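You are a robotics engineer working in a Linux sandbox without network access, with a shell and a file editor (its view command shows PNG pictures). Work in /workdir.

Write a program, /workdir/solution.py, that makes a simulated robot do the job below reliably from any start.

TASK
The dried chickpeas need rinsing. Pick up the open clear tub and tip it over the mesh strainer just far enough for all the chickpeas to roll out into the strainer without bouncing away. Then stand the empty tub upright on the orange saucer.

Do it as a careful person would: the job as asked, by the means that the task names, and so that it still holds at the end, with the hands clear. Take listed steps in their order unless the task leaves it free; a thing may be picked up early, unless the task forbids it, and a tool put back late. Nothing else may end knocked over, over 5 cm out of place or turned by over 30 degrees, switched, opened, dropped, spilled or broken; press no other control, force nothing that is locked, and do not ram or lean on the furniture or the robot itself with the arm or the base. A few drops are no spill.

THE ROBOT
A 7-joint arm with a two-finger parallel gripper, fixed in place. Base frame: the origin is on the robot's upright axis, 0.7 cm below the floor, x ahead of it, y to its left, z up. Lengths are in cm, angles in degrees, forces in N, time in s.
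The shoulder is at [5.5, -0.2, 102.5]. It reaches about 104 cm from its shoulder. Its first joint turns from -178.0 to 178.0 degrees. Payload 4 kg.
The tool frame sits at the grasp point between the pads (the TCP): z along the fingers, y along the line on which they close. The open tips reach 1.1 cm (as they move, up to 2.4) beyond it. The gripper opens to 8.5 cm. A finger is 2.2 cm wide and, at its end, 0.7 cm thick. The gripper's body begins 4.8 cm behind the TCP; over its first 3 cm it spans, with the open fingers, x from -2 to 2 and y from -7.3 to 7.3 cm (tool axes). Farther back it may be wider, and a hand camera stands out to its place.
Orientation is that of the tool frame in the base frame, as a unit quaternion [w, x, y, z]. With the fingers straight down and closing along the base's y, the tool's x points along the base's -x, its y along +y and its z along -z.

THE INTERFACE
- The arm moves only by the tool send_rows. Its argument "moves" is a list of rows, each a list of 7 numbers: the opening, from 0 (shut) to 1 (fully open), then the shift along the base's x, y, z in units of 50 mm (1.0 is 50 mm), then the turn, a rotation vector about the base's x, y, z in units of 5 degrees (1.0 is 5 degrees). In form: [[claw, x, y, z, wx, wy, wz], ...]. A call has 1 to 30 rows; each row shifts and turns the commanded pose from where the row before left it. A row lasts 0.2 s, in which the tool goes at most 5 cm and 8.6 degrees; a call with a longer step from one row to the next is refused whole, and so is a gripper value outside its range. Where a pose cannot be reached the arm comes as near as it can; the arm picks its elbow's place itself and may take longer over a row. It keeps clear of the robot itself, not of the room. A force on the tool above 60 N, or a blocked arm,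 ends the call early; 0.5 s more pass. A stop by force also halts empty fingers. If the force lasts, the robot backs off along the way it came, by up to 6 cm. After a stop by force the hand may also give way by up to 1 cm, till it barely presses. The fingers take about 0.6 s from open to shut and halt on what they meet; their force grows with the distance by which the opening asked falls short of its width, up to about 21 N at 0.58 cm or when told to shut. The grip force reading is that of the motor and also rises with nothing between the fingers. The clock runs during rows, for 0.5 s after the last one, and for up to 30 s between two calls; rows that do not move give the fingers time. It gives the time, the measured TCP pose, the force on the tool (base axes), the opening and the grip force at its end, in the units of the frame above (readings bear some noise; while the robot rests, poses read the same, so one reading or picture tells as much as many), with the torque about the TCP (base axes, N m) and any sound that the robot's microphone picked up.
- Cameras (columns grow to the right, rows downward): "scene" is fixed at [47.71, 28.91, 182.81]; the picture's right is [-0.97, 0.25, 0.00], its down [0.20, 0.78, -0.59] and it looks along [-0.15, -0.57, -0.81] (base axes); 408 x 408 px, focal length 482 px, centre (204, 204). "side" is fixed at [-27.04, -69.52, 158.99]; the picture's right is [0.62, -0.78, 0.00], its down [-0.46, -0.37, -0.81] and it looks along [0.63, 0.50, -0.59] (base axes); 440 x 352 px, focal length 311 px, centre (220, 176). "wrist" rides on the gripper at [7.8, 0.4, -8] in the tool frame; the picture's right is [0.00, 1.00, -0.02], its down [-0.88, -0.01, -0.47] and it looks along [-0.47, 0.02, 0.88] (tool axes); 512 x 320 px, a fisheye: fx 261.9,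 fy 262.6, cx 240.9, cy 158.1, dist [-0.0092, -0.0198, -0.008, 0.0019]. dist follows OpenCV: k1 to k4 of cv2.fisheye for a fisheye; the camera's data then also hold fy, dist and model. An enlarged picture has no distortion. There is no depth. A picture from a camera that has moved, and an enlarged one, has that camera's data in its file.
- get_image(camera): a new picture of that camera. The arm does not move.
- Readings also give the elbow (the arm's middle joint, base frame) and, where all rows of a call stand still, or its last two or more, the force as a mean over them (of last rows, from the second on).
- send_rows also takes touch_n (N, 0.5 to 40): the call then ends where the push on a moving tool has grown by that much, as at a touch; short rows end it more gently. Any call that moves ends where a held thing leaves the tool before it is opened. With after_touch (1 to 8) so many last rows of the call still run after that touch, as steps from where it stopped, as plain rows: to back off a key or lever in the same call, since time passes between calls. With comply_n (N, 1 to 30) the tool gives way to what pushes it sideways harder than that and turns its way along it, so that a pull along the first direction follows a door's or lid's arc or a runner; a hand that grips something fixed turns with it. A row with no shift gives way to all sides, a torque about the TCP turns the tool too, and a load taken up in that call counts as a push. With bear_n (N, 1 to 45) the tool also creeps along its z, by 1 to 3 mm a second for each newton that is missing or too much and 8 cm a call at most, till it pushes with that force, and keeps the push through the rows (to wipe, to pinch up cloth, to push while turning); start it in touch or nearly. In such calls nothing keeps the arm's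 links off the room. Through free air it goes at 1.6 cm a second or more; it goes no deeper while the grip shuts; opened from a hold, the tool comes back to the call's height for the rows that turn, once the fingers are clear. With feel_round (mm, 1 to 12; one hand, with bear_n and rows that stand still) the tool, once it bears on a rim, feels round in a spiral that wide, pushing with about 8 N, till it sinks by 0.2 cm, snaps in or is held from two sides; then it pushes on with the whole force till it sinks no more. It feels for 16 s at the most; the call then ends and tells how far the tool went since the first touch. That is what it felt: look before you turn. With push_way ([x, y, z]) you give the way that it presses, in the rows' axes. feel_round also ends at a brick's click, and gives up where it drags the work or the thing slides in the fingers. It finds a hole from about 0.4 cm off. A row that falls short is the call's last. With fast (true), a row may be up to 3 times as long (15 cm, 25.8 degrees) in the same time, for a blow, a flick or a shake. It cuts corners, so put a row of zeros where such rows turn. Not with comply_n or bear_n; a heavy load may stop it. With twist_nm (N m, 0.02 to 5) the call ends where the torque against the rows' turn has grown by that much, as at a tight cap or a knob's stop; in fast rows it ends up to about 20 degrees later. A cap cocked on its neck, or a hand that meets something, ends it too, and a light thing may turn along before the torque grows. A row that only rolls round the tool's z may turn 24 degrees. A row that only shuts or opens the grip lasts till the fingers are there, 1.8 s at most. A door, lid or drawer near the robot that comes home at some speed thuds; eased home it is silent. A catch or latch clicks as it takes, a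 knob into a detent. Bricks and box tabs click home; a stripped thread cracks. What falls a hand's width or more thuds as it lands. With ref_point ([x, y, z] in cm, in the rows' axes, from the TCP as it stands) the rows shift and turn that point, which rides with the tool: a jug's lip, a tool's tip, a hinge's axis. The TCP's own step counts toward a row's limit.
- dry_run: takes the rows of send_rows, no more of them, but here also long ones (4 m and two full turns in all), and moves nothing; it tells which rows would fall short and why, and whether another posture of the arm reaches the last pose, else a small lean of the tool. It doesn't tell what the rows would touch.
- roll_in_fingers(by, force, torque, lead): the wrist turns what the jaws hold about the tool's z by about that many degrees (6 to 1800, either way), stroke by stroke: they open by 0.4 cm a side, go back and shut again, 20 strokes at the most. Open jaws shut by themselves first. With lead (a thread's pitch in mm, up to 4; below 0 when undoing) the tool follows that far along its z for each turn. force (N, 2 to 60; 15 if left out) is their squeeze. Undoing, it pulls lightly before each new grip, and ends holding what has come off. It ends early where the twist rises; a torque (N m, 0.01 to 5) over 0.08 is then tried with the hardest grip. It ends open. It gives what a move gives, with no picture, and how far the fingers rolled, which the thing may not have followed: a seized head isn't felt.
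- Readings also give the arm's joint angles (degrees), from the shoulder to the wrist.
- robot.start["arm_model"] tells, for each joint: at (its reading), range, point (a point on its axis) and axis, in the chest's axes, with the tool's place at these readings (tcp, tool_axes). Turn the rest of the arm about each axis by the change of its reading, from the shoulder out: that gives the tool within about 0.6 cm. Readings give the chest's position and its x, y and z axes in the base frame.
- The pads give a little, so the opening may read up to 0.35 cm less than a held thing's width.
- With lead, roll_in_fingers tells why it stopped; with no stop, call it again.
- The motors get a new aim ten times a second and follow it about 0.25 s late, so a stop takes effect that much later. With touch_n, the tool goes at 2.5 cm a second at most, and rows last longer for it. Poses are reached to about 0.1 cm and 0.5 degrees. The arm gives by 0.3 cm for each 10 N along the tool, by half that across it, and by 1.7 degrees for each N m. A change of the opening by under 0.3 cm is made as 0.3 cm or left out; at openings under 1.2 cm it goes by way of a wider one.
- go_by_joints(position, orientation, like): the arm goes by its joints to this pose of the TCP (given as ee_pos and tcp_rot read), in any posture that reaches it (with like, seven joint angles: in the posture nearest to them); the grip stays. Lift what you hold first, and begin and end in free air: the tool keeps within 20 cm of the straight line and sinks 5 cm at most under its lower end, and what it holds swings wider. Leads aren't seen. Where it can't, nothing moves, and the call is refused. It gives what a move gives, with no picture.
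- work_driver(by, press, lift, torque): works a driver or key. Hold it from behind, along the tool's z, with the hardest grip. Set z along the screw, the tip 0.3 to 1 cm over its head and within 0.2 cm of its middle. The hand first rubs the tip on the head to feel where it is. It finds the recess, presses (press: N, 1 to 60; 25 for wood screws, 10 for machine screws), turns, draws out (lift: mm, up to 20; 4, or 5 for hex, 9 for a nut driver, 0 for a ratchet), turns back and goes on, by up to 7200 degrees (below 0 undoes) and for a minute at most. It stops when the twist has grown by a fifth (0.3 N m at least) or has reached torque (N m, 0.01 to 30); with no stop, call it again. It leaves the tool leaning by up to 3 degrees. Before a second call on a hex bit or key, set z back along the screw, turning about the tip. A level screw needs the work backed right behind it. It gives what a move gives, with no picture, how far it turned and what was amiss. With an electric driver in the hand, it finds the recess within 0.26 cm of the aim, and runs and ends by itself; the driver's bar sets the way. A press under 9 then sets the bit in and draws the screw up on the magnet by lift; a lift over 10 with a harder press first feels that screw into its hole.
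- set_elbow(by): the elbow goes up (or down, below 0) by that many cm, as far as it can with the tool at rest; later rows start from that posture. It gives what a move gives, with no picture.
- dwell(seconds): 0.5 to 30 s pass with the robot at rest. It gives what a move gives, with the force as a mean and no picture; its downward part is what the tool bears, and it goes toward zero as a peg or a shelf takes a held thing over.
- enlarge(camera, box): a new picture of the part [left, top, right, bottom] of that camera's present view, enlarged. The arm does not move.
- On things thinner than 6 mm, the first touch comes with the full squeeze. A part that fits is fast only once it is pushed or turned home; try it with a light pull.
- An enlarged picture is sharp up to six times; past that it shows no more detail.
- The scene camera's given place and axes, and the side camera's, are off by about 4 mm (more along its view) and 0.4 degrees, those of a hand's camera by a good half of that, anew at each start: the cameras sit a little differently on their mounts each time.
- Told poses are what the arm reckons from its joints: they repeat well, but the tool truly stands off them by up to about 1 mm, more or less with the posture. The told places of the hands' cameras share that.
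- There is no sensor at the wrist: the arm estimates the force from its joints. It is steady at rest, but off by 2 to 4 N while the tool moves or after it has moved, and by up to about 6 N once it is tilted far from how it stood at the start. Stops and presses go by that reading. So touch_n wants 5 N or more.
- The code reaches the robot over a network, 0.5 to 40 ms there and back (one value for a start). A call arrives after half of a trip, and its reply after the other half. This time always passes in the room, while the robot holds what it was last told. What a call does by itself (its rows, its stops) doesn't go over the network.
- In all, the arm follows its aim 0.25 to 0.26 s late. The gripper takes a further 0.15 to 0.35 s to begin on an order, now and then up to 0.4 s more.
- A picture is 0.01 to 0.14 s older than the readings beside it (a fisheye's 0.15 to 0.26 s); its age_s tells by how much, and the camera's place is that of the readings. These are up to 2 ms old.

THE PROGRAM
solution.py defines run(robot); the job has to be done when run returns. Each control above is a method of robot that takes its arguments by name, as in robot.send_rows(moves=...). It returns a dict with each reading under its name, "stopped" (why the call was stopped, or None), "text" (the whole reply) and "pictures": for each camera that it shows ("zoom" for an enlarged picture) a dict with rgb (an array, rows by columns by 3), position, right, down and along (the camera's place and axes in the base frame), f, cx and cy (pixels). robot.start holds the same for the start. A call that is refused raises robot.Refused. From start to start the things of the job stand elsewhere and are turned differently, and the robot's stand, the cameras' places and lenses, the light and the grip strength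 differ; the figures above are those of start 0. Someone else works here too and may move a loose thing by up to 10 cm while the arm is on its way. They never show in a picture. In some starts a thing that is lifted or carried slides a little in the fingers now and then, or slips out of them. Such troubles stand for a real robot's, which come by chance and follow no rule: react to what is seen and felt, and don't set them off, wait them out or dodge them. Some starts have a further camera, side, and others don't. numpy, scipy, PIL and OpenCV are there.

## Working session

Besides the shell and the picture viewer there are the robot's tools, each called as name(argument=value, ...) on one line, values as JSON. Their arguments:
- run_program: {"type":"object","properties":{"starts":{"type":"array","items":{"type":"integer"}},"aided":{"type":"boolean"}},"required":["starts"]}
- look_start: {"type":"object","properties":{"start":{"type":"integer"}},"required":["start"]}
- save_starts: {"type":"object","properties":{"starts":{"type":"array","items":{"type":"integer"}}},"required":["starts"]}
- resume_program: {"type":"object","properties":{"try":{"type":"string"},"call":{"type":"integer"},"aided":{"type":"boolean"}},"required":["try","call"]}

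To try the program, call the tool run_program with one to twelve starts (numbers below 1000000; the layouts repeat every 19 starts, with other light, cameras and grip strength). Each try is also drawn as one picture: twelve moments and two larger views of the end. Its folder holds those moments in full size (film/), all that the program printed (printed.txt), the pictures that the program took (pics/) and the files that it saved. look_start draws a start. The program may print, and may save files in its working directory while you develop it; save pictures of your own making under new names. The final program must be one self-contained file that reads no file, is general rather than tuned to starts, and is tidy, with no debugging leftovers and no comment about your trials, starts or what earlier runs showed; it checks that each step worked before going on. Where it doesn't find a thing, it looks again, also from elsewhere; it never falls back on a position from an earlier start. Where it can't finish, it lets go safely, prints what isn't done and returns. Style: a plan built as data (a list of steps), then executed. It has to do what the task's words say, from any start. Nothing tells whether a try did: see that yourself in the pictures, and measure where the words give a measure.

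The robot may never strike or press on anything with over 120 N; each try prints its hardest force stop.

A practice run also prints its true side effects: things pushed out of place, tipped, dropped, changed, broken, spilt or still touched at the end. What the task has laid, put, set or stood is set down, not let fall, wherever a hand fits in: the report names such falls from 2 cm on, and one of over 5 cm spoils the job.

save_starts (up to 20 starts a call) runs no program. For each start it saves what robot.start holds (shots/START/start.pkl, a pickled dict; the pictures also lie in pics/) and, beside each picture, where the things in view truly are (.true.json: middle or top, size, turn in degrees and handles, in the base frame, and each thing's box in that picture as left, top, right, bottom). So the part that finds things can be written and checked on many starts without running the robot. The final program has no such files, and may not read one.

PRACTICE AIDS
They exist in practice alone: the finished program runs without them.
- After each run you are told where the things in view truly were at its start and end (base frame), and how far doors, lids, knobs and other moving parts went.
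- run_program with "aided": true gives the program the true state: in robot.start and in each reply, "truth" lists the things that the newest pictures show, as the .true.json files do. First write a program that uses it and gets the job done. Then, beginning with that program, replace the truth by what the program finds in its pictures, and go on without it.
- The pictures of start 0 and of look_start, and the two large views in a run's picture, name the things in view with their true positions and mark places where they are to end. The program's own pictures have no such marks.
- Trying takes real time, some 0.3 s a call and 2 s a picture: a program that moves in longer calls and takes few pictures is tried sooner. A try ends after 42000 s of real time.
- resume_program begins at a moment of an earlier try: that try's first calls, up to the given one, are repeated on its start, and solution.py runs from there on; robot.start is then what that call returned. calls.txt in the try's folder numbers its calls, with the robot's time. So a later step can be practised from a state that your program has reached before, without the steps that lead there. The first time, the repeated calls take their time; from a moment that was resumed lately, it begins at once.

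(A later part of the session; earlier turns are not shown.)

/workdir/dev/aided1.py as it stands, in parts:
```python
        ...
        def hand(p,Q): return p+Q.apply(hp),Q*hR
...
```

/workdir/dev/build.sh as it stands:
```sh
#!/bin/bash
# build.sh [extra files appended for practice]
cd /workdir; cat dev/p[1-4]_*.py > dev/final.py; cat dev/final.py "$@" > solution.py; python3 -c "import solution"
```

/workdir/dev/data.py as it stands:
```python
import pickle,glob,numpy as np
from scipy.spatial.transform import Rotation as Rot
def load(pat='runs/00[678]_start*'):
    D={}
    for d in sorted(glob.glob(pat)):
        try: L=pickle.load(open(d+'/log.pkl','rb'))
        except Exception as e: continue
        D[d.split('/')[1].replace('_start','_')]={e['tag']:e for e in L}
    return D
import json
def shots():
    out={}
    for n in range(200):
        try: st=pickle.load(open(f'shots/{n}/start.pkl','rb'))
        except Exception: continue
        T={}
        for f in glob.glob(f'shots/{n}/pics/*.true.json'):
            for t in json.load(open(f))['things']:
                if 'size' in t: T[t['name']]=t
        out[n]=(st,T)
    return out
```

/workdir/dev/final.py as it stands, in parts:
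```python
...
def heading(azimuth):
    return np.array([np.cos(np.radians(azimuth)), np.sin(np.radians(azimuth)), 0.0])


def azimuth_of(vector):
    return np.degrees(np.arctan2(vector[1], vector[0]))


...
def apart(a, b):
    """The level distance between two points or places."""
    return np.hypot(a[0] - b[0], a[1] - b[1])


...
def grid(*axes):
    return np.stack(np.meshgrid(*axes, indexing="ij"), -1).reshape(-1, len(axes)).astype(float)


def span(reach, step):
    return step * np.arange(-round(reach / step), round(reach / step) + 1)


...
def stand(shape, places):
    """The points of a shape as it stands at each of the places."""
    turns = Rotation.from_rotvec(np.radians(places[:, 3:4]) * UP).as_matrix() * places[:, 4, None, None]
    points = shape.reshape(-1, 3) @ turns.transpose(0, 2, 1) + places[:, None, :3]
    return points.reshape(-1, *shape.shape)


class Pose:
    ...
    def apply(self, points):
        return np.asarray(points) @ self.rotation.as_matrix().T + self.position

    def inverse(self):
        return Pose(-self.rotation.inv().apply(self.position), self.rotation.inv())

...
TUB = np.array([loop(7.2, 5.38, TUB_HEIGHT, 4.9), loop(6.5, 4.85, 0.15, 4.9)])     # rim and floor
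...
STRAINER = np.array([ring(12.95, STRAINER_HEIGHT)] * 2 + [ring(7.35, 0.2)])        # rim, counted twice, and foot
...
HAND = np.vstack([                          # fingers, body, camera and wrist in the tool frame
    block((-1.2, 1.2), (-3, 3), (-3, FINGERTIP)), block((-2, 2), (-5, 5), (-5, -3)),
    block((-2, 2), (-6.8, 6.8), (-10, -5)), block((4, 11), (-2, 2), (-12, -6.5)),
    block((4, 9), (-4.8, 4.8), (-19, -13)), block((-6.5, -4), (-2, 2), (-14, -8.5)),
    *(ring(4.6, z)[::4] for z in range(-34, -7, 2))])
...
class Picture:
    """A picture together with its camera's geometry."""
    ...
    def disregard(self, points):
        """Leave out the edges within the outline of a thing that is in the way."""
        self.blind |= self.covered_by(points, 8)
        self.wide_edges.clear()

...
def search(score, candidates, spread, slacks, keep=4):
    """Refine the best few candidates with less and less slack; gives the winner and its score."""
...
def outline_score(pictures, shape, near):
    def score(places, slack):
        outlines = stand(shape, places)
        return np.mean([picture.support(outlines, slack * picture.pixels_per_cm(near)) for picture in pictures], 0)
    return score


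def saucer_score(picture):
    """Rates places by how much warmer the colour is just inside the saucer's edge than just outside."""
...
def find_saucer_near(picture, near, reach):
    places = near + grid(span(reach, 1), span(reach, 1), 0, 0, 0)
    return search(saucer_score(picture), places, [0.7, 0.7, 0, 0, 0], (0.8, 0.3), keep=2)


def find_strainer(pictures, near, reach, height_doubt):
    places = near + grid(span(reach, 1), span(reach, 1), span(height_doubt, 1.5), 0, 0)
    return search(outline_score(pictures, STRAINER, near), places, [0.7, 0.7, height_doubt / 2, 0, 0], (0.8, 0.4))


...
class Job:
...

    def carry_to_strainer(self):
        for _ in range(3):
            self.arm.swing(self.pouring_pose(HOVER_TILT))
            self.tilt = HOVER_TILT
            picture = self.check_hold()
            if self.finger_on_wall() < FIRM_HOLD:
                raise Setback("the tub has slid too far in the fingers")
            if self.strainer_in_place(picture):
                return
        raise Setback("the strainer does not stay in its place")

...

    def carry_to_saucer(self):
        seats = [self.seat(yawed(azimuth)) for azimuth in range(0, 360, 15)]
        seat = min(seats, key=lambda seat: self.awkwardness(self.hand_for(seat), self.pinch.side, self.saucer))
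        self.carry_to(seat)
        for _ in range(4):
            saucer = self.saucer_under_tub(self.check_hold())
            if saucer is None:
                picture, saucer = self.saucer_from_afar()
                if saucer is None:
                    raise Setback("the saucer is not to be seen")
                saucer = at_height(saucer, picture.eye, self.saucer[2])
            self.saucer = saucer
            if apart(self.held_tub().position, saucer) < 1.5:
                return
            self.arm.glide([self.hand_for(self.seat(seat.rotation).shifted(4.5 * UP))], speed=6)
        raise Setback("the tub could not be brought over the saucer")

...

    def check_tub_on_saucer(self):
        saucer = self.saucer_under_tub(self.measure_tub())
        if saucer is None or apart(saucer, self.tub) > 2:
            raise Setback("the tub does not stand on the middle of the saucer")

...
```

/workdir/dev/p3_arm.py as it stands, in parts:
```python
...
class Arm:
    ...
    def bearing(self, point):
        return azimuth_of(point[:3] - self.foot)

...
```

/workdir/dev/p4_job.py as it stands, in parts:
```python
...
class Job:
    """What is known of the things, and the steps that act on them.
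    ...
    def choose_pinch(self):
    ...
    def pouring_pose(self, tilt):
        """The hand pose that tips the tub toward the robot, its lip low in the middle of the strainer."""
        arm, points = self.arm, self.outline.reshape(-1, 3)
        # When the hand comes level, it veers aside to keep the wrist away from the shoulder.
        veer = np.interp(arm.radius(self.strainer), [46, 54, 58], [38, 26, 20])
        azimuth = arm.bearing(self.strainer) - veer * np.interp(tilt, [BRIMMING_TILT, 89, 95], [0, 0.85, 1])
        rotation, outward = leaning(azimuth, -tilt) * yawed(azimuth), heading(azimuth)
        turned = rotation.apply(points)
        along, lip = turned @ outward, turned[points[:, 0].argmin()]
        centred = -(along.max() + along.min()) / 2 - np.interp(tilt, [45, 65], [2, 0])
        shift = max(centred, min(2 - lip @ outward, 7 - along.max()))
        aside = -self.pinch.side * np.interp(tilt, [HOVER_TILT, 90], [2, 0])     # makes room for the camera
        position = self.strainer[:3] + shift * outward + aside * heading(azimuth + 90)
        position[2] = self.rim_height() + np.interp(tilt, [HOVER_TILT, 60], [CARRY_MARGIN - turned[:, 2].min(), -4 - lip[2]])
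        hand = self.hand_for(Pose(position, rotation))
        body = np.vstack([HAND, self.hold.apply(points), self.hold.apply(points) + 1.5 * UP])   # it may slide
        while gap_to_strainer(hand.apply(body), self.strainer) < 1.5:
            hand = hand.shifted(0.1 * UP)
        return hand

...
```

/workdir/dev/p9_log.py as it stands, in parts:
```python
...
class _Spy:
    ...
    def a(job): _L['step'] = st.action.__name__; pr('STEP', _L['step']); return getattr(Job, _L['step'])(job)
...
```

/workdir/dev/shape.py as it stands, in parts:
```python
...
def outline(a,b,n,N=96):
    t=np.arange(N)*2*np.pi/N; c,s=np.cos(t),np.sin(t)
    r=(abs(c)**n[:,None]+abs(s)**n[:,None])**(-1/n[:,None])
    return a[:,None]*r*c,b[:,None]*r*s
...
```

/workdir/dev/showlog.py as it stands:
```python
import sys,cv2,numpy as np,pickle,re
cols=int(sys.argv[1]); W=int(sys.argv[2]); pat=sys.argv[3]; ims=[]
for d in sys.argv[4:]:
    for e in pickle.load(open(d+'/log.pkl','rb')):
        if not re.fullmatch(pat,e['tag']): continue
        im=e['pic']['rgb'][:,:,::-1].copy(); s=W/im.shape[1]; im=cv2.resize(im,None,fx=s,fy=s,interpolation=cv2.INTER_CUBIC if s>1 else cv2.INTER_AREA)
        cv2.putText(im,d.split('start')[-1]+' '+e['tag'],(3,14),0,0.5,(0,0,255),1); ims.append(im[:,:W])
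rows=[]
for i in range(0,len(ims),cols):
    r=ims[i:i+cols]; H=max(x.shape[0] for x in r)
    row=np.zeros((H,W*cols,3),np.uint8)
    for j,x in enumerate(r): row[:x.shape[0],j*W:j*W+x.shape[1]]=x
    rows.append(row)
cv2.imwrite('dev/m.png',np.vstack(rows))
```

```bash
cd /workdir && cat > dev/o3.py <<'E'
import sys,time,types; sys.path.insert(0,'dev')
from data import shots; from final import *
np.set_printoptions(precision=1,suppress=True,linewidth=220)
def pl(t,y=0): return np.r_[t['centre'][:2],t['foot_top_z'][0],t['yaw']*y,1.]
for n,(st,T) in list(shots().items())[:19]:
    if n not in (0,4,1): continue
    j=Job(types.SimpleNamespace(start=st)); a=j.arm
    j.tub,j.strainer,j.saucer=pl(T['food tub'],1),pl(T['mesh strainer']),pl(T['saucer'])
    p=j.pinch=j.choose_pinch(); j.outline=p.tub.inverse().apply(stand(TUB,j.tub[None])[0]); j.hold=p.hand.inverse()*p.tub
    body=np.vstack([HAND,j.hold.apply(j.outline.reshape(-1,3))])
    print(n,a.bearing(j.strainer),[(k,t['centre'],t['yaw']) for k,t in T.items() if 'top light' in k or 'strainer' in k], azimuth_of(st['pictures']['scene']['right']))
    for t in range(35,120,10):
        h=j.pouring_pose(t); d=h.apply(body)-j.strainer[:3]
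        lip=(h*j.hold).apply(j.outline[0][j.outline[0][:,0].argmin()])-j.strainer[:3]
        print('  ',t,[(round((d@heading(z)).max(),1).item(),body[(d@heading(z)).argmax()]) for z in (39,55)],'lip',lip)
E
python3 dev/o3.py; python3 - <<'E'
import sys; sys.path.insert(0,'/workdir/dev')
from data import shots; from final import *
for n,(st,T) in shots().items():
    s=T['mesh strainer']; k=[t for k,t in T.items() if 'light' in k]
    if k: 
        k=k[0]; d=np.array(k['centre'])-s['centre']; print(n,k['yaw'],k['size'] if 'size' in k else '', 'bearing %.0f'%azimuth_of(np.array(s['centre'])-[6,0,0]),[round(float(d@heading(k['yaw']+z)),1) for z in (0,90)])
E
```

```text
0 -18.17892517164886 [('mesh strainer', [57.1, -16.8, 93.0], -34.0)] 165.36345891458853
   35 [(9.5, array([11. ,  2. , -6.5])), (9.7, array([11. ,  2. , -6.5]))] lip [-7.9  0.5 22.2]
   45 [(8.9, array([11. ,  2. , -6.5])), (9.5, array([11. ,  2. , -6.5]))] lip [-7.1  0.6 16.1]
   55 [(8.4, array([11. ,  2. , -6.5])), (9.4, array([11. ,  2. , -6.5]))] lip [-5.9  0.6 10.7]
   65 [(8.0, array([11. ,  2. , -6.5])), (9.4, array([11. ,  2. , -6.5]))] lip [-4.3  0.5  8.2]
   75 [(7.7, array([11. ,  2. , -6.5])), (9.4, array([11. ,  2. , -6.5]))] lip [-2.4  0.2  8.2]
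   85 [(9.1, array([11. ,  2. , -6.5])), (10.6, array([11. ,  2. , -6.5]))] lip [-0.2 -0.1  8.2]
   95 [(10.4, array([11. ,  2. , -6.5])), (12.5, array([ 11.,  -2., -12.]))] lip [ 0.8 -0.8  8.2]
   105 [(10.2, array([11. , -2. , -6.5])), (12.9, array([ 11.,   2., -12.]))] lip [ 1.  -1.   8.2]
   115 [(10.1, array([11. , -2. , -6.5])), (13.2, array([ 11.,   2., -12.]))] lip [ 1.3 -1.3  9.6]
1 -3.8866852630882276 [('mesh strainer', [67.7, -4.2, 91.4], -31.0)] -6.961558230118996
   35 [(8.7, array([11. ,  2. , -6.5])), (9.5, array([11. ,  2. , -6.5]))] lip [-4.9 -1.7 22.3]
   45 [(7.7, array([11. ,  2. , -6.5])), (8.9, array([11. ,  2. , -6.5]))] lip [-4.6 -1.3 16.2]
   55 [(7.9, array([ 6.1, -1.1,  4. ])), (8.5, array([11. ,  2. , -6.5]))] lip [-3.9 -1.  10.7]
   65 [(8.3, array([ 6.1, -1.1,  4. ])), (8.1, array([11. ,  2. , -6.5]))] lip [-2.8 -0.7  9.6]
   75 [(8.7, array([ 6.3, -1.6,  4.1])), (8.4, array([ 6.4, -2.2,  4.1]))] lip [-1.5 -0.4  9.7]
   85 [(9.1, array([ 6.5, -2.8,  4.2])), (9.0, array([11. ,  2. , -6.5]))] lip [ 0.1 -0.2 10.4]
   95 [(8.8, array([ 6.5, -6.8,  4.5])), (10.0, array([11. , -2. , -6.5]))] lip [ 1.  -0.4 10.2]
   105 [(8.7, array([ 6.4, -7.3,  4.6])), (9.8, array([11. , -2. , -6.5]))] lip [ 1.2 -0.5 11. ]
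   115 [(8.5, array([ 6.3, -7.9,  4.6])), (9.6, array([11. , -2. , -6.5]))] lip [ 1.6 -0.7 13.5]
4 -22.14401118982766 [('mesh strainer', [59.8, -21.9, 91.6], -44.0)] -27.06471100594169
   35 [(9.6, array([11. ,  2. , -6.5])), (9.6, array([11. ,  2. , -6.5]))] lip [-7.9  1.  22.2]
   45 [(9.1, array([11. ,  2. , -6.5])), (9.6, array([11. ,  2. , -6.5]))] lip [-7.   1.1 16.1]
   55 [(8.7, array([11. ,  2. , -6.5])), (9.6, array([11. ,  2. , -6.5]))] lip [-5.8  1.  10.7]
   65 [(8.4, array([11. ,  2. , -6.5])), (9.6, array([11. ,  2. , -6.5]))] lip [-4.3  0.8  8.2]
   75 [(8.2, array([11. ,  2. , -6.5])), (9.7, array([11. ,  2. , -6.5]))] lip [-2.4  0.4  8.2]
   85 [(9.3, array([11. ,  2. , -6.5])), (10.6, array([11. ,  2. , -6.5]))] lip [-0.2 -0.1  8.2]
   95 [(10.2, array([11. ,  2. , -6.5])), (12.2, array([ 11.,  -2., -12.]))] lip [ 0.8 -0.7  8.2]
   105 [(9.9, array([11. , -2. , -6.5])), (12.5, array([ 11.,   2., -12.]))] lip [ 1.  -0.9  8.2]
   115 [(9.7, array([11. , -2. , -6.5])), (12.7, array([ 11.,   2., -12.]))] lip [ 1.4 -1.2  9.6]
```

```bash
cd /workdir && sed -i 's/np.interp(tilt, \[HOVER_TILT, 90\], \[2, 0\])     # makes/np.interp(tilt, [HOVER_TILT, 90], [2, 1])     # makes/' dev/p4_job.py && dev/build.sh dev/p9_log.py && python3 dev/offline.py | cut -c1-200 | awk '{print $1,$3,$4,$(NF-16),$(NF-15),$(NF-14),$(NF-13),$(NF-12),$(NF-5),$(NF-4),$(NF-3),$(NF-2)}'
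```

```text
0 1 short [ 1.5 12.2 10.1 62.7] [ 0.2 -1.6 8.3]
1 1 long [ 1.5 9.5 8.9 70.7] [ 0.7 -1.4 10.9]
2 1 short 11.2 10.1 68. ] [ [ 0.3 -1.5 8.3]
3 1 short [ 1.5 9.6 9.9 70.7] [ 0.7 -1.4 8.3]
4 1 short 11.7 10. 67. ] [ [ 0.2 -1.6 8.3]
5 1 short [ 1.5 9.7 10.1 72.2] [ 0.5 -1.5 8.3]
6 1 short [ 1.5 10.4 10.1 70.7] [ 0.4 -1.5 8.3]
7 1 short [ 1.5 9.7 10.1 69.5] [ 0.5 -1.5 8.3]
8 1 long [ 1.5 9.6 8.9 70.5] [ 0.5 -1.5 10.9]
9 1 short [ 1.5 11. 10.2 64.6] [ 0.3 -1.5 8.3]
10 1 short [ 1.5 9.6 9.9 67.4] [ 0.7 -1.4 8.3]
11 1 long [ 1.5 9.5 8.9 68.6] [ 0.7 -1.4 10.9]
12 -1 long [ 1.5 10.1 10.2 68.8] [ 1.5 0.3 10.9]
13 -1 long [ 1.5 10.1 10.2 72.2] [ 1.5 0.3 10.9]
14 1 short [ 1.5 9.9 10.1 68.4] [ 0.5 -1.5 8.3]
15 1 short [ 1.5 9.7 10. 69.1] [ 0.6 -1.5 8.3]
16 1 short [ 1.5 9.9 10.1 69.5] [ 0.4 -1.5 8.3]
17 -1 short 66.3] [ 1.5 8.8 10.2 lip [1.6 0.2 8.3]
18 1 short [ 1.5 9.9 10.1 68.5] [ 0.5 -1.5 8.3]
```

run_program(starts=[0,1,2,3,4,8,12,13,17,18,21,25], aided=true)

```text
start 0: the program ran to its end; ended at 131 s after 79 calls; force stops 0; side effects: none; picture: runs/012_start0/film.png
truly, at the start (base frame, cm): food tub middle [44.5, -34.5, 90.0], turned 144.0 degrees; mesh strainer middle [57.1, -16.8, 93.0], turned -34.0 degrees; saucer middle [16.8, -47.5, 87.7], turned -153.0 degrees
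truly, at the end (base frame, cm): food tub middle [16.7, -47.6, 91.7], turned -1.0 degrees; mesh strainer middle [57.1, -16.8, 93.0], turned -34.0 degrees; saucer middle [16.9, -47.5, 87.7], turned -153.0 degrees; bottom light switch middle [67.5, -9.6, 136.6], turned to 20.0 degrees (shut 0.0, open 20.0); middle light switch middle [67.5, -9.6, 139.0], turned to 20.0 degrees (shut 0.0, open 20.0); top light switch middle [67.5, -9.6, 141.4], turned to 20.0 degrees (shut 0.0, open 20.0); wine bottle middle [67.3, -34.0, 103.6], turned -22.0 degrees; wine bottle middle [75.2, -24.6, 103.6], turned -98.0 degrees; melamine plate middle [68.5, -51.2, 120.2], turned -49.0 degrees; melamine plate middle [65.1, -53.8, 119.4], turned -48.0 degrees; peppercorn jar middle [66.0, -43.7, 95.9], turned -53.0 degrees; melamine plate middle [58.1, -59.3, 118.6], turned -50.0 degrees
truly, parts that move: bottom light switch turns from 0 (shut) to 20 (open) degrees: 20 at the start, 20 to 20 on the way, 20 at the end; middle light switch turns from 0 (shut) to 20 (open) degrees: 20 at the start, 20 to 20 on the way, 20 at the end; top light switch turns from 0 (shut) to 20 (open) degrees: 20 at the start, 20 to 20 on the way, 20 at the end
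Done: the tub is emptied and stands on the saucer.

start 1: the program ran to its end; ended at 131 s after 83 calls; force stops 0; side effects: none; picture: runs/012_start1/film.png
truly, at the start (base frame, cm): food tub middle [54.9, -19.1, 88.4], turned -38.0 degrees; mesh strainer middle [67.7, -4.2, 91.4], turned -31.0 degrees; saucer middle [50.9, -36.8, 86.2], turned 127.0 degrees
truly, at the end (base frame, cm): food tub middle [50.9, -36.8, 90.1], turned 120.0 degrees; mesh strainer middle [67.7, -4.2, 91.4], turned -31.0 degrees; saucer middle [50.9, -36.8, 86.2], turned 126.0 degrees; bottom light switch middle [76.5, 4.2, 135.0], turned to 20.0 degrees (shut 0.0, open 20.0); middle light switch middle [76.5, 4.2, 137.4], turned to 20.0 degrees (shut 0.0, open 20.0); top light switch middle [76.5, 4.2, 139.8], turned to 20.0 degrees (shut 0.0, open 20.0); wine bottle middle [80.4, -18.4, 102.0], turned -103.0 degrees
truly, parts that move: bottom light switch turns from 0 (shut) to 20 (open) degrees: 20 at the start, 20 to 20 on the way, 20 at the end; middle light switch turns from 0 (shut) to 20 (open) degrees: 20 at the start, 20 to 20 on the way, 20 at the end; top light switch turns from 0 (shut) to 20 (open) degrees: 20 at the start, 20 to 20 on the way, 20 at the end
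Done: the tub is emptied and stands on the saucer.

start 2: the program ran to its end; ended at 137 s after 79 calls; force stops 0; side effects: none; picture: runs/012_start2/film.png
truly, at the start (base frame, cm): food tub middle [43.9, -39.2, 89.8], turned -61.0 degrees; mesh strainer middle [61.6, -20.1, 92.9], turned -53.0 degrees; saucer middle [36.7, -59.4, 87.6], turned 132.0 degrees; bottom light switch middle [70.5, -13.1, 136.4], turned to 20.0 degrees (shut 0.0, open 20.0); middle light switch middle [70.5, -13.1, 138.8], turned to 20.0 degrees (shut 0.0, open 20.0); top light switch middle [70.5, -13.1, 141.2], turned to 20.0 degrees (shut 0.0, open 20.0)
truly, at the end (base frame, cm): food tub middle [36.7, -59.5, 91.6], turned -31.0 degrees; mesh strainer middle [61.6, -20.1, 92.9], turned -53.0 degrees; saucer middle [36.7, -59.4, 87.6], turned 132.0 degrees; bottom light switch middle [70.5, -13.1, 136.4], turned to 20.0 degrees (shut 0.0, open 20.0); middle light switch middle [70.5, -13.1, 138.8], turned to 20.0 degrees (shut 0.0, open 20.0); top light switch middle [70.5, -13.1, 141.2], turned to 20.0 degrees (shut 0.0, open 20.0); wine bottle middle [72.1, -34.5, 103.5], turned -71.0 degrees; wine bottle middle [79.3, -29.5, 103.5], turned -101.0 degrees
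truly, parts that move: bottom light switch turns from 0 (shut) to 20 (open) degrees: 20 at the start, 20 to 20 on the way, 20 at the end; middle light switch turns from 0 (shut) to 20 (open) degrees: 20 at the start, 20 to 20 on the way, 20 at the end; top light switch turns from 0 (shut) to 20 (open) degrees: 20 at the start, 20 to 20 on the way, 20 at the end
Done: the tub is emptied and stands on the saucer.

start 3: the program ran to its end; ended at 129 s after 83 calls; force stops 0; side effects: none; picture: runs/012_start3/film.png
truly, at the start (base frame, cm): food tub middle [51.8, -24.6, 89.3], turned -120.0 degrees; mesh strainer middle [67.6, -4.8, 92.3], turned -47.0 degrees; saucer middle [47.7, -47.9, 87.0], turned 117.0 degrees
truly, at the end (base frame, cm): food tub middle [47.8, -47.8, 91.0], turned 165.0 degrees; mesh strainer middle [67.6, -4.8, 92.3], turned -47.0 degrees; saucer middle [47.6, -47.8, 87.0], turned 118.0 degrees; bottom light switch middle [75.7, 5.5, 135.8], turned to 20.0 degrees (shut 0.0, open 20.0); middle light switch middle [75.7, 5.5, 138.2], turned to 20.0 degrees (shut 0.0, open 20.0); top light switch middle [75.7, 5.5, 140.6], turned to 20.0 degrees (shut 0.0, open 20.0); wine bottle middle [81.6, -18.9, 102.9], turned -68.0 degrees
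truly, parts that move: bottom light switch turns from 0 (shut) to 20 (open) degrees: 20 at the start, 20 to 20 on the way, 20 at the end; middle light switch turns from 0 (shut) to 20 (open) degrees: 20 at the start, 20 to 20 on the way, 20 at the end; top light switch turns from 0 (shut) to 20 (open) degrees: 20 at the start, 20 to 20 on the way, 20 at the end
Done: the tub is emptied and stands on the saucer.

start 4: the program ran to its end; ended at 128 s after 83 calls; force stops 0; side effects: none; picture: runs/012_start4/film.png
truly, at the start (base frame, cm): food tub middle [41.5, -35.6, 88.6], turned 33.0 degrees; mesh strainer middle [59.8, -21.9, 91.6], turned -44.0 degrees; saucer middle [26.6, -49.3, 86.4], turned 153.0 degrees
truly, at the end (base frame, cm): food tub middle [26.7, -49.4, 90.4], turned -15.0 degrees; mesh strainer middle [59.8, -21.9, 91.6], turned -44.0 degrees; saucer middle [26.6, -49.3, 86.4], turned 152.0 degrees; bottom light switch middle [68.7, -14.5, 135.2], turned to 20.0 degrees (shut 0.0, open 20.0); middle light switch middle [68.7, -14.5, 137.6], turned to 20.0 degrees (shut 0.0, open 20.0); top light switch middle [68.7, -14.5, 140.0], turned to 20.0 degrees (shut 0.0, open 20.0); wine bottle middle [67.9, -38.1, 102.3], turned -78.0 degrees; wine bottle middle [77.6, -30.8, 102.3], turned -100.0 degrees; peppercorn jar middle [65.0, -49.1, 94.5], turned -51.0 degrees; melamine plate middle [69.8, -56.0, 118.8], turned -49.0 degrees
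truly, parts that move: bottom light switch turns from 0 (shut) to 20 (open) degrees: 20 at the start, 20 to 20 on the way, 20 at the end; middle light switch turns from 0 (shut) to 20 (open) degrees: 20 at the start, 20 to 20 on the way, 20 at the end; top light switch turns from 0 (shut) to 20 (open) degrees: 20 at the start, 20 to 20 on the way, 20 at the end
Done: the tub is emptied and stands on the saucer.

start 8: the program ran to its end; ended at 137 s after 85 calls; force stops 0; side effects: none; picture: runs/012_start8/film.png
truly, at the start (base frame, cm): food tub middle [53.7, -34.9, 90.2], turned 109.0 degrees; mesh strainer middle [66.7, -11.0, 93.3], turned -34.0 degrees; saucer middle [43.7, -49.3, 88.0], turned 121.0 degrees; bottom light switch middle [73.9, -2.0, 136.8], turned to 20.0 degrees (shut 0.0, open 20.0); middle light switch middle [73.9, -2.0, 139.2], turned to 20.0 degrees (shut 0.0, open 20.0); top light switch middle [73.9, -2.0, 141.6], turned to 20.0 degrees (shut 0.0, open 20.0)
truly, at the end (base frame, cm): food tub middle [43.7, -49.3, 92.0], turned 74.0 degrees; mesh strainer middle [66.7, -11.0, 93.3], turned -34.0 degrees; saucer middle [43.7, -49.3, 88.0], turned 121.0 degrees; bottom light switch middle [73.9, -2.0, 136.8], turned to 20.0 degrees (shut 0.0, open 20.0); middle light switch middle [73.9, -2.0, 139.2], turned to 20.0 degrees (shut 0.0, open 20.0); top light switch middle [73.9, -2.0, 141.6], turned to 20.0 degrees (shut 0.0, open 20.0); wine bottle middle [78.8, -26.2, 103.9], turned -66.0 degrees
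truly, parts that move: bottom light switch turns from 0 (shut) to 20 (open) degrees: 20 at the start, 20 to 20 on the way, 20 at the end; middle light switch turns from 0 (shut) to 20 (open) degrees: 20 at the start, 20 to 20 on the way, 20 at the end; top light switch turns from 0 (shut) to 20 (open) degrees: 20 at the start, 20 to 20 on the way, 20 at the end
REFUSED survey go_by_joints it found no way there; nothing moved
Done: the tub is emptied and stands on the saucer.

start 12: the program ran to its end; ended at 140 s after 79 calls; force stops 0; side effects: none; picture: runs/012_start12/film.png
truly, at the start (base frame, cm): food tub middle [56.6, -35.1, 89.1], turned -65.0 degrees; mesh strainer middle [64.8, -10.2, 92.1], turned -51.0 degrees; saucer middle [36.7, -45.1, 86.9], turned -121.0 degrees
truly, at the end (base frame, cm): food tub middle [36.5, -45.0, 90.9], turned -46.0 degrees; mesh strainer middle [64.8, -10.2, 92.1], turned -51.0 degrees; saucer middle [36.7, -45.1, 86.9], turned -122.0 degrees; bottom light switch middle [73.3, -0.3, 135.7], turned to 20.0 degrees (shut 0.0, open 20.0); middle light switch middle [73.3, -0.3, 138.1], turned to 20.0 degrees (shut 0.0, open 20.0); top light switch middle [73.3, -0.3, 140.5], turned to 20.0 degrees (shut 0.0, open 20.0); wine bottle middle [78.2, -22.6, 102.7], turned -67.0 degrees
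truly, parts that move: bottom light switch turns from 0 (shut) to 20 (open) degrees: 20 at the start, 20 to 20 on the way, 20 at the end; middle light switch turns from 0 (shut) to 20 (open) degrees: 20 at the start, 20 to 20 on the way, 20 at the end; top light switch turns from 0 (shut) to 20 (open) degrees: 20 at the start, 20 to 20 on the way, 20 at the end
Done: the tub is emptied and stands on the saucer.

start 13: the program ran to its end; ended at 146 s after 83 calls; force stops 0; side effects: none; picture: runs/012_start13/film.png
truly, at the start (base frame, cm): food tub middle [57.4, -36.3, 89.6], turned 113.0 degrees; mesh strainer middle [68.0, -11.6, 92.6], turned -58.0 degrees; saucer middle [51.3, -52.6, 87.3], turned 44.0 degrees
truly, at the end (base frame, cm): food tub middle [51.3, -52.7, 91.3], turned 13.0 degrees; mesh strainer middle [68.0, -11.6, 92.6], turned -58.0 degrees; saucer middle [51.4, -52.6, 87.3], turned 45.0 degrees; bottom light switch middle [76.7, -1.2, 136.2], turned to 20.0 degrees (shut 0.0, open 20.0); middle light switch middle [76.7, -1.2, 138.6], turned to 20.0 degrees (shut 0.0, open 20.0); wine bottle middle [80.7, -25.5, 103.2], turned -42.0 degrees
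truly, parts that move: bottom light switch turns from 0 (shut) to 20 (open) degrees: 20 at the start, 20 to 20 on the way, 20 at the end; middle light switch turns from 0 (shut) to 20 (open) degrees: 20 at the start, 20 to 20 on the way, 20 at the end; top light switch turns from 0 (shut) to 20 (open) degrees: 20 at the start, 20 to 20 on the way, 20 at the end
Done: the tub is emptied and stands on the saucer.

start 17: the program ran to its end; ended at 130 s after 83 calls; force stops 0; side effects: none; picture: runs/012_start17/film.png
truly, at the start (base frame, cm): food tub middle [46.3, -24.5, 89.8], turned 129.0 degrees; mesh strainer middle [62.5, -10.2, 92.8], turned -58.0 degrees; saucer middle [35.4, -50.1, 87.6], turned -111.0 degrees; bottom light switch middle [72.4, -1.6, 136.4], turned to 20.0 degrees (shut 0.0, open 20.0); middle light switch middle [72.4, -1.6, 138.8], turned to 20.0 degrees (shut 0.0, open 20.0); top light switch middle [72.4, -1.6, 141.2], turned to 20.0 degrees (shut 0.0, open 20.0)
truly, at the end (base frame, cm): food tub middle [35.4, -50.3, 91.5], turned -91.0 degrees; mesh strainer middle [62.5, -10.2, 92.8], turned -58.0 degrees; saucer middle [35.4, -50.1, 87.6], turned -111.0 degrees; bottom light switch middle [72.4, -1.6, 136.4], turned to 20.0 degrees (shut 0.0, open 20.0); middle light switch middle [72.4, -1.6, 138.8], turned to 20.0 degrees (shut 0.0, open 20.0); top light switch middle [72.4, -1.6, 141.2], turned to 20.0 degrees (shut 0.0, open 20.0); wine bottle middle [74.7, -24.2, 103.4], turned -54.0 degrees; peppercorn jar middle [73.2, -34.4, 95.7], turned -137.0 degrees; melamine plate middle [74.1, -45.9, 119.2], turned -43.0 degrees; wine bottle middle [82.0, -16.0, 103.4], turned -84.0 degrees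; melamine plate middle [77.2, -43.0, 120.0], turned -43.0 degrees; melamine plate middle [67.7, -52.0, 118.5], turned -44.0 degrees
truly, parts that move: bottom light switch turns from 0 (shut) to 20 (open) degrees: 20 at the start, 20 to 20 on the way, 20 at the end; middle light switch turns from 0 (shut) to 20 (open) degrees: 20 at the start, 20 to 20 on the way, 20 at the end; top light switch turns from 0 (shut) to 20 (open) degrees: 20 at the start, 20 to 20 on the way, 20 at the end
Done: the tub is emptied and stands on the saucer.

start 18: the program ran to its end; ended at 134 s after 85 calls; force stops 0; side effects: none; picture: runs/012_start18/film.png
truly, at the start (base frame, cm): food tub middle [47.8, -33.8, 90.0], turned 0.0 degrees; mesh strainer middle [63.9, -14.1, 93.1], turned -64.0 degrees; saucer middle [37.6, -56.0, 87.8], turned -44.0 degrees; bottom light switch middle [73.9, -5.4, 136.6], turned to 20.0 degrees (shut 0.0, open 20.0); middle light switch middle [73.9, -5.4, 139.0], turned to 20.0 degrees (shut 0.0, open 20.0); top light switch middle [73.9, -5.4, 141.4], turned to 20.0 degrees (shut 0.0, open 20.0)
truly, at the end (base frame, cm): food tub middle [37.5, -56.1, 91.8], turned -30.0 degrees; mesh strainer middle [63.9, -14.1, 93.1], turned -64.0 degrees; saucer middle [37.6, -56.0, 87.8], turned -44.0 degrees; bottom light switch middle [73.9, -5.4, 136.6], turned to 20.0 degrees (shut 0.0, open 20.0); middle light switch middle [73.9, -5.4, 139.0], turned to 20.0 degrees (shut 0.0, open 20.0); top light switch middle [73.9, -5.4, 141.4], turned to 20.0 degrees (shut 0.0, open 20.0); wine bottle middle [75.7, -31.0, 103.7], turned -37.0 degrees; melamine plate middle [72.3, -49.6, 119.4], turned -47.0 degrees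; wine bottle middle [81.7, -20.2, 103.7], turned -91.0 degrees; melamine plate middle [75.7, -46.9, 120.2], turned -48.0 degrees; melamine plate middle [65.5, -55.3, 118.7], turned -48.0 degrees
truly, parts that move: bottom light switch turns from 0 (shut) to 20 (open) degrees: 20 at the start, 20 to 20 on the way, 20 at the end; middle light switch turns from 0 (shut) to 20 (open) degrees: 20 at the start, 20 to 20 on the way, 20 at the end; top light switch turns from 0 (shut) to 20 (open) degrees: 20 at the start, 20 to 20 on the way, 20 at the end
REFUSED survey go_by_joints it found no way there; nothing moved
Done: the tub is emptied and stands on the saucer.

start 21: the program ran to its end; ended at 136 s after 79 calls; force stops 0; side effects: none; picture: runs/012_start21/film.png
truly, at the start (base frame, cm): food tub middle [43.9, -39.2, 89.8], turned -61.0 degrees; mesh strainer middle [61.6, -20.2, 92.9], turned -53.0 degrees; saucer middle [36.7, -59.4, 87.6], turned 132.0 degrees; bottom light switch middle [70.5, -13.1, 136.4], turned to 20.0 degrees (shut 0.0, open 20.0); middle light switch middle [70.5, -13.1, 138.8], turned to 20.0 degrees (shut 0.0, open 20.0); top light switch middle [70.5, -13.1, 141.2], turned to 20.0 degrees (shut 0.0, open 20.0)
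truly, at the end (base frame, cm): food tub middle [36.8, -59.3, 91.6], turned -29.0 degrees; mesh strainer middle [61.6, -20.2, 92.9], turned -53.0 degrees; saucer middle [36.6, -59.3, 87.6], turned 132.0 degrees; bottom light switch middle [70.5, -13.1, 136.4], turned to 20.0 degrees (shut 0.0, open 20.0); middle light switch middle [70.5, -13.1, 138.8], turned to 20.0 degrees (shut 0.0, open 20.0); top light switch middle [70.5, -13.1, 141.2], turned to 20.0 degrees (shut 0.0, open 20.0); wine bottle middle [72.1, -34.5, 103.5], turned -71.0 degrees; wine bottle middle [79.3, -29.5, 103.5], turned -101.0 degrees
truly, parts that move: bottom light switch turns from 0 (shut) to 20 (open) degrees: 20 at the start, 20 to 20 on the way, 20 at the end; middle light switch turns from 0 (shut) to 20 (open) degrees: 20 at the start, 20 to 20 on the way, 20 at the end; top light switch turns from 0 (shut) to 20 (open) degrees: 20 at the start, 20 to 20 on the way, 20 at the end
Done: the tub is emptied and stands on the saucer.

start 25: the program ran to its end; ended at 134 s after 83 calls; force stops 0; side effects: none; picture: runs/012_start25/film.png
truly, at the start (base frame, cm): food tub middle [48.6, -32.8, 89.4], turned -8.0 degrees; mesh strainer middle [65.2, -17.6, 92.4], turned -53.0 degrees; saucer middle [31.0, -51.6, 87.2], turned -139.0 degrees; bottom light switch middle [74.7, -8.3, 136.0], turned to 20.0 degrees (shut 0.0, open 20.0); middle light switch middle [74.7, -8.3, 138.4], turned to 20.0 degrees (shut 0.0, open 20.0); top light switch middle [74.7, -8.3, 140.8], turned to 20.0 degrees (shut 0.0, open 20.0)
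truly, at the end (base frame, cm): food tub middle [31.0, -51.6, 91.1], turned -1.0 degrees; mesh strainer middle [65.2, -17.6, 92.4], turned -53.0 degrees; saucer middle [30.9, -51.7, 87.2], turned -139.0 degrees; bottom light switch middle [74.7, -8.3, 136.0], turned to 20.0 degrees (shut 0.0, open 20.0); middle light switch middle [74.7, -8.3, 138.4], turned to 20.0 degrees (shut 0.0, open 20.0); top light switch middle [74.7, -8.3, 140.8], turned to 20.0 degrees (shut 0.0, open 20.0); wine bottle middle [78.5, -29.4, 103.0], turned -65.0 degrees
truly, parts that move: bottom light switch turns from 0 (shut) to 20 (open) degrees: 20 at the start, 20 to 20 on the way, 20 at the end; middle light switch turns from 0 (shut) to 20 (open) degrees: 20 at the start, 20 to 20 on the way, 20 at the end; top light switch turns from 0 (shut) to 20 (open) degrees: 20 at the start, 20 to 20 on the way, 20 at the end
Done: the tub is emptied and stands on the saucer.
```

```bash
cd /workdir && cat > dev/summ.py <<'E'
import sys,re
for d in sys.argv[1:]:
    step='';out=[]
    for l in open(d+'/log.txt'):
        if 'STEP' in l: step=l.split()[-1]; out.append('|'+''.join(w[:3] for w in step.split('_')))
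        m=re.search(r'(find_\w+|gauge_tub) \[(.*?)\].*score ([\d.-]+)',l)
        if m:
            v=[float(x) for x in m.group(2).split()]; k=m.group(1)
            if k=='find_slide': out.append('s%.1f/%s'%(v[2],m.group(3)[2:]))
            elif k=='find_tub' and step in('survey',): pass
            else: out.append('%s%.1f/%s'%({'find_saucer':'Sa','find_saucer_near':'Sn','find_strainer':'St','find_tub':'T','find_filled_tub':'F','gauge_tub':'G(%+.1f)'%v[2]}[k],(v[0]**2+v[1]**2)**.5,m.group(3)[2:]))
        m=re.search(r'peas False tilt (\d+)',l)
        if m: out.append('e'+m.group(1))
    print(d.split('start')[1],' '.join(out))
E
python3 dev/summ.py runs/012_*; python3 dev/showlog.py 4 320 '.*check_strainer_zoom' runs/012_*
```

```text
0 |sur Sa1.0/75 Sa0.2/58 F0.1/63 St0.7/54 St0.2/53 |meatub T0.1/65 F0.1/65 T0.1/84 G(-0.1)0.1/84 |reaovewal T0.2/63 |pinwal |lif s0.3/54 s0.3/56 |cartostr s0.6/51 St0.9/39 St0.8/39 |pou s0.9/48 e104 s0.6/54 e35 |cartosau s1.6/65 s1.5/67 Sn0.2/53 |setonsau |letgo |chetubonsau T0.1/75 T0.1/91 Sn0.2/35 |chestr St0.2/59
1 |sur Sa0.3/72 Sa0.4/77 F0.6/61 St0.5/68 St0.2/68 |meatub T0.1/63 F0.1/63 T0.1/88 G(-0.2)0.1/89 |reaovewal T0.2/61 |pinwal |lif s-0.0/59 s0.4/59 |cartostr s1.4/56 St0.2/42 St0.2/42 |pou s1.3/55 e107 s1.2/59 e35 |cartosau s1.8/63 s1.7/66 Sn0.4/51 |setonsau |letgo |chetubonsau T0.3/75 T0.2/93 Sn0.3/30 |chestr St0.2/62
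12 |sur Sa0.9/75 Sa0.2/79 F0.5/62 St0.7/55 St0.5/72 |meatub T0.4/66 F0.4/66 T0.3/86 G(+0.1)0.2/81 |reaovewal T0.0/65 |pinwal |lif s0.2/55 s0.1/56 |cartostr s0.4/53 St0.2/33 St0.2/33 |pou s0.1/55 e104 s-0.1/61 e35 |cartosau s0.1/63 s0.1/67 Sn0.3/51 |setonsau |letgo |chetubonsau T0.3/72 T0.2/89 Sn0.3/31 |chestr St0.4/69
13 |sur Sa1.4/73 Sa0.4/71 F0.5/73 St1.0/70 St0.5/70 |meatub T0.5/63 F0.5/63 T0.4/86 G(-0.6)0.4/81 |reaovewal T0.5/66 |pinwal |lif s0.1/57 s0.1/54 |cartostr s0.4/52 St0.5/41 St0.5/41 |pou s-0.4/48 e107 s-0.1/56 e35 |cartosau s-0.4/57 s-0.4/62 Sn0.4/42 |setonsau |letgo |chetubonsau T0.3/74 T0.4/90 Sn0.3/35 |chestr St0.3/73
17 |sur Sa1.1/74 Sa0.1/76 F0.1/63 St0.5/41 St0.0/64 |meatub T0.2/58 F0.2/58 T0.1/82 G(+0.1)0.1/82 |reaovewal T0.1/66 |pinwal |lif s-0.1/62 s-0.2/62 |cartostr s0.1/52 St0.4/30 St0.4/30 |pou s-0.2/51 e107 s-0.2/60 e35 |cartosau s0.6/66 s0.6/69 Sn0.1/55 |setonsau |letgo |chetubonsau T0.1/78 T0.1/91 Sn0.4/39 |chestr St0.2/62
18 |sur Sa1.5/73 Sa0.2/75 F0.6/63 St0.3/63 St0.4/73 |meatub T0.2/63 F0.2/63 T0.1/88 G(+0.4)0.1/88 |reaovewal T0.3/64 |pinwal |lif s0.1/54 s-0.0/55 |cartostr s0.3/51 St0.3/38 St0.3/38 |pou s0.4/46 e107 s0.2/57 e35 |cartosau s0.3/54 s0.3/55 Sn0.6/49 |setonsau |letgo |chetubonsau T0.2/75 T0.2/89 Sn0.1/31 |chestr St0.2/69
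2 |sur Sa0.7/76 Sa0.4/76 F0.4/54 St0.4/63 St0.5/67 |meatub T0.1/54 F0.1/54 T0.3/84 G(-0.4)0.3/84 |reaovewal T0.7/53 |pinwal |lif s0.5/50 s0.5/50 |cartostr s0.2/50 St0.8/40 St0.8/40 |pou s0.4/50 e104 s1.4/59 e35 |cartosau s2.3/52 s2.5/59 Sn0.6/48 |setonsau |letgo |chetubonsau T0.2/71 T0.3/88 Sn0.5/39 |chestr St0.4/62
21 |sur Sa0.2/77 Sa0.3/75 F0.3/59 St0.4/60 St0.4/69 |meatub T0.2/62 F0.2/62 T0.2/87 G(-0.4)0.2/86 |reaovewal T0.2/64 |pinwal |lif s-0.1/53 s0.4/54 |cartostr s1.2/56 St0.3/38 St0.3/38 |pou s1.6/58 e104 s1.5/67 e35 |cartosau s1.5/61 s1.1/68 Sn0.3/40 |setonsau |letgo |chetubonsau T0.2/75 T0.1/92 Sn0.5/46 |chestr St0.2/68
25 |sur Sa0.3/76 Sa0.1/77 F0.9/52 St0.5/61 St0.2/68 |meatub T0.2/56 F0.2/56 T0.2/84 G(+0.3)0.2/83 |reaovewal T0.4/56 |pinwal |lif s-0.0/55 s-0.0/49 |cartostr s-0.1/47 St0.3/40 St0.3/41 |pou s-0.2/51 e107 s-0.1/56 e35 |cartosau s-0.1/57 s-0.0/60 Sn0.5/53 |setonsau |letgo |chetubonsau T0.1/77 T0.2/89 Sn0.3/36 |chestr St0.1/67
3 |sur Sa0.2/78 Sa0.4/71 F0.4/73 St0.4/65 St0.6/69 |meatub T0.3/69 F0.3/69 T0.3/87 G(-0.3)0.3/87 |reaovewal T0.1/64 |pinwal |lif s-0.4/58 s0.1/55 |cartostr s-0.2/52 St0.3/37 St0.3/37 |pou s0.1/53 e107 s-0.2/58 e35 |cartosau s-0.1/55 s-0.1/60 Sn0.2/45 |setonsau |letgo |chetubonsau T0.3/74 T0.2/93 Sn0.5/41 |chestr St0.2/64
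4 |sur Sa0.3/76 Sa0.4/69 F0.2/64 St0.2/60 St0.6/67 |meatub T0.3/65 F0.3/65 T0.4/83 G(-0.2)0.4/83 |reaovewal T0.5/58 |pinwal |lif s-0.1/57 s-0.3/56 |cartostr s-0.1/49 St0.6/34 St0.6/35 |pou s-0.1/48 e107 s-0.1/59 e35 |cartosau s-0.1/55 s-0.1/60 Sn0.3/48 |setonsau |letgo |chetubonsau T0.4/67 T0.3/88 Sn0.5/40 |chestr St0.3/64
8 |sur Sa0.5/77 Sa0.3/78 F0.4/66 St0.1/59 St0.1/70 |meatub T0.4/66 F0.4/66 T0.3/87 G(-0.4)0.2/84 |reaovewal T0.2/65 |pinwal |lif s-0.1/59 s-0.2/59 |cartostr s0.8/54 St0.4/40 St0.4/40 |pou s1.1/59 e107 s1.2/62 e35 |cartosau s1.4/59 s1.0/61 Sn0.5/33 |setonsau |letgo |chetubonsau T0.1/76 T0.2/92 Sn0.4/32 |chestr St0.1/68
```

View /workdir/dev/m.png

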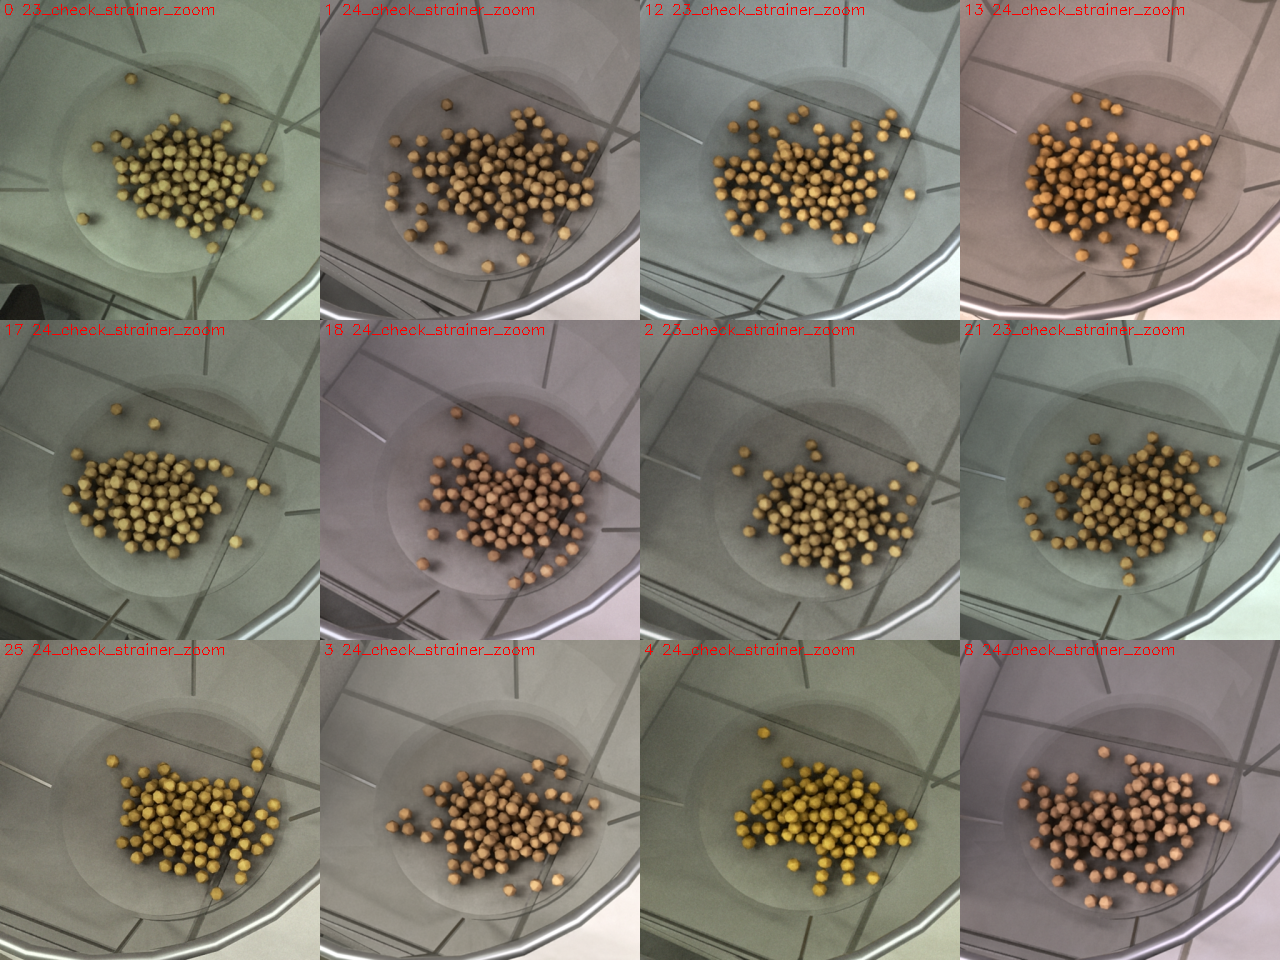

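```bash
cd /workdir && cat > dev/ev9.py <<'E'
import sys,pickle,glob; sys.path.insert(0,'dev')
from final import *
np.set_printoptions(precision=2,suppress=True,linewidth=220)
def pl(t,y=0): return np.r_[t['centre'][:2],t['foot_top_z'][0],t['yaw']*y,1.]
rng=np.random.default_rng(1)
for d in sys.argv[1:]:
    L=pickle.load(open(d+'/log.pkl','rb'))
    E=[e for e in L if 'carry_to_strainer' in e['tag']][:3]
    T=L[-1]['T']; s=pl(T['mesh strainer']); P=[Picture(e['pic']) for e in E]
    c=np.array(E[0]['T']['food tub']['centre']); R=Rotation.from_quat(E[0]['q'])
    P[0].disregard(c+R.apply(grid([-6,6],[-6.5,6.5],[-3,3])))
    out=[]
    for ps in ([P[0]],[P[1]],P[2:],P[:2],P):
        if not ps: continue
        here,sh=find_strainer(ps,s,0,0)
        places=s+grid(span(13,1),span(13,1),0,0,0); places=places[apart(places.T,s)>3]
        sc=outline_score(ps,STRAINER,s); w,sw=search(lambda p,k:sc(p,k)-(apart(p.T,s)<2.5),places,[.7,.7,0,0,0],(.8,.4))
        out.append('%.1f/%.2f w%.2f'%(apart(here,s),sh,sw))
    sa=pl(T['saucer'])
    for e in ([e for e in L if 'carry_to_saucer' in e['tag']][-1],*[e for e in L if 'check_tub' in e['tag']][-2:]):
        p=Picture(e['pic']); x,v=find_saucer_near(p,sa,13)
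        places=sa+grid(span(20,1),span(20,1),0,0,0); places=places[apart(places.T,sa)>3]; sc=saucer_score(p)
        w,sw=search(lambda q,k:sc(q,k)-(apart(q.T,sa)<2),places,[.7,.7,0,0,0],(.8,.3))
        out.append('S%.1f/%.2f w%.2f'%(apart(x,sa),v,sw))
    print(d.split('start')[1],' | '.join(out))
E
python3 dev/ev9.py runs/012_*; python3 dev/showlog.py 3 420 '.*carry_to_strainer.*' runs/012_start{17,12,4}
```

```text
0 0.2/0.21 w0.15 | 1.0/0.55 w0.34 | 0.9/0.46 w0.27 | 0.8/0.36 w0.23 | 0.9/0.38 w0.23 | S0.0/0.53 w0.11 | S0.1/0.29 w0.11 | S0.2/0.35 w0.13
1 0.5/0.35 w0.21 | 0.9/0.56 w0.27 | 0.1/0.38 w0.29 | 0.6/0.44 w0.18 | 0.3/0.41 w0.18 | S0.3/0.51 w0.15 | S0.2/0.28 w0.12 | S0.3/0.30 w0.12
12 0.2/0.32 w0.19 | 1.7/0.49 w0.38 | 0.7/0.59 w0.29 | 1.6/0.33 w0.27 | 0.2/0.33 w0.22 | S0.3/0.51 w0.23 | S0.3/0.29 w0.09 | S0.2/0.31 w0.08
13 0.9/0.24 w0.18 | 1.3/0.66 w0.32 | 0.2/0.56 w0.30 | 1.3/0.39 w0.21 | 0.4/0.39 w0.20 | S0.4/0.46 w0.10 | S0.6/0.29 w0.14 | S0.6/0.37 w0.13
17 0.3/0.24 w0.17 | 2.2/0.47 w0.47 | 0.6/0.44 w0.26 | 2.3/0.28 w0.28 | 0.5/0.28 w0.24 | S0.2/0.54 w0.12 | S0.4/0.31 w0.13 | S0.4/0.40 w0.10
18 0.1/0.22 w0.15 | 0.6/0.51 w0.26 | 0.9/0.49 w0.28 | 0.4/0.35 w0.19 | 0.5/0.35 w0.20 | S0.3/0.50 w0.11 | S0.2/0.23 w0.09 | S0.2/0.29 w0.10
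2 0.9/0.22 w0.15 | 1.7/0.53 w0.43 | 0.2/0.50 w0.30 | 1.4/0.35 w0.28 | 0.8/0.34 w0.24 | S0.5/0.49 w0.10 | S0.5/0.35 w0.12 | S0.6/0.39 w0.12
21 0.6/0.28 w0.17 | 0.2/0.46 w0.18 | 0.5/0.48 w0.25 | 0.2/0.35 w0.16 | 0.1/0.38 w0.18 | S0.1/0.42 w0.12 | S0.5/0.43 w0.13 | S0.6/0.47 w0.12
25 0.5/0.28 w0.16 | 0.4/0.48 w0.21 | 0.7/0.61 w0.28 | 0.4/0.38 w0.16 | 0.2/0.40 w0.18 | S0.1/0.51 w0.12 | S0.3/0.30 w0.13 | S0.3/0.34 w0.14
3 0.3/0.25 w0.16 | 0.4/0.57 w0.22 | 1.7/0.49 w0.36 | 0.3/0.39 w0.16 | 0.4/0.36 w0.21 | S0.1/0.45 w0.10 | S0.5/0.33 w0.14 | S0.5/0.40 w0.13
4 0.6/0.34 w0.19 | 1.1/0.48 w0.23 | 0.4/0.34 w0.18 | 0.7/0.34 w0.18 | 0.6/0.33 w0.15 | S0.4/0.49 w0.12 | S0.6/0.33 w0.13 | S0.6/0.41 w0.15
8 0.6/0.33 w0.19 | 0.3/0.49 w0.24 | 0.4/0.52 w0.20 | 0.0/0.37 w0.19 | 0.0/0.41 w0.17 | S0.1/0.33 w0.11 | S0.4/0.29 w0.12 | S0.4/0.32 w0.11
```

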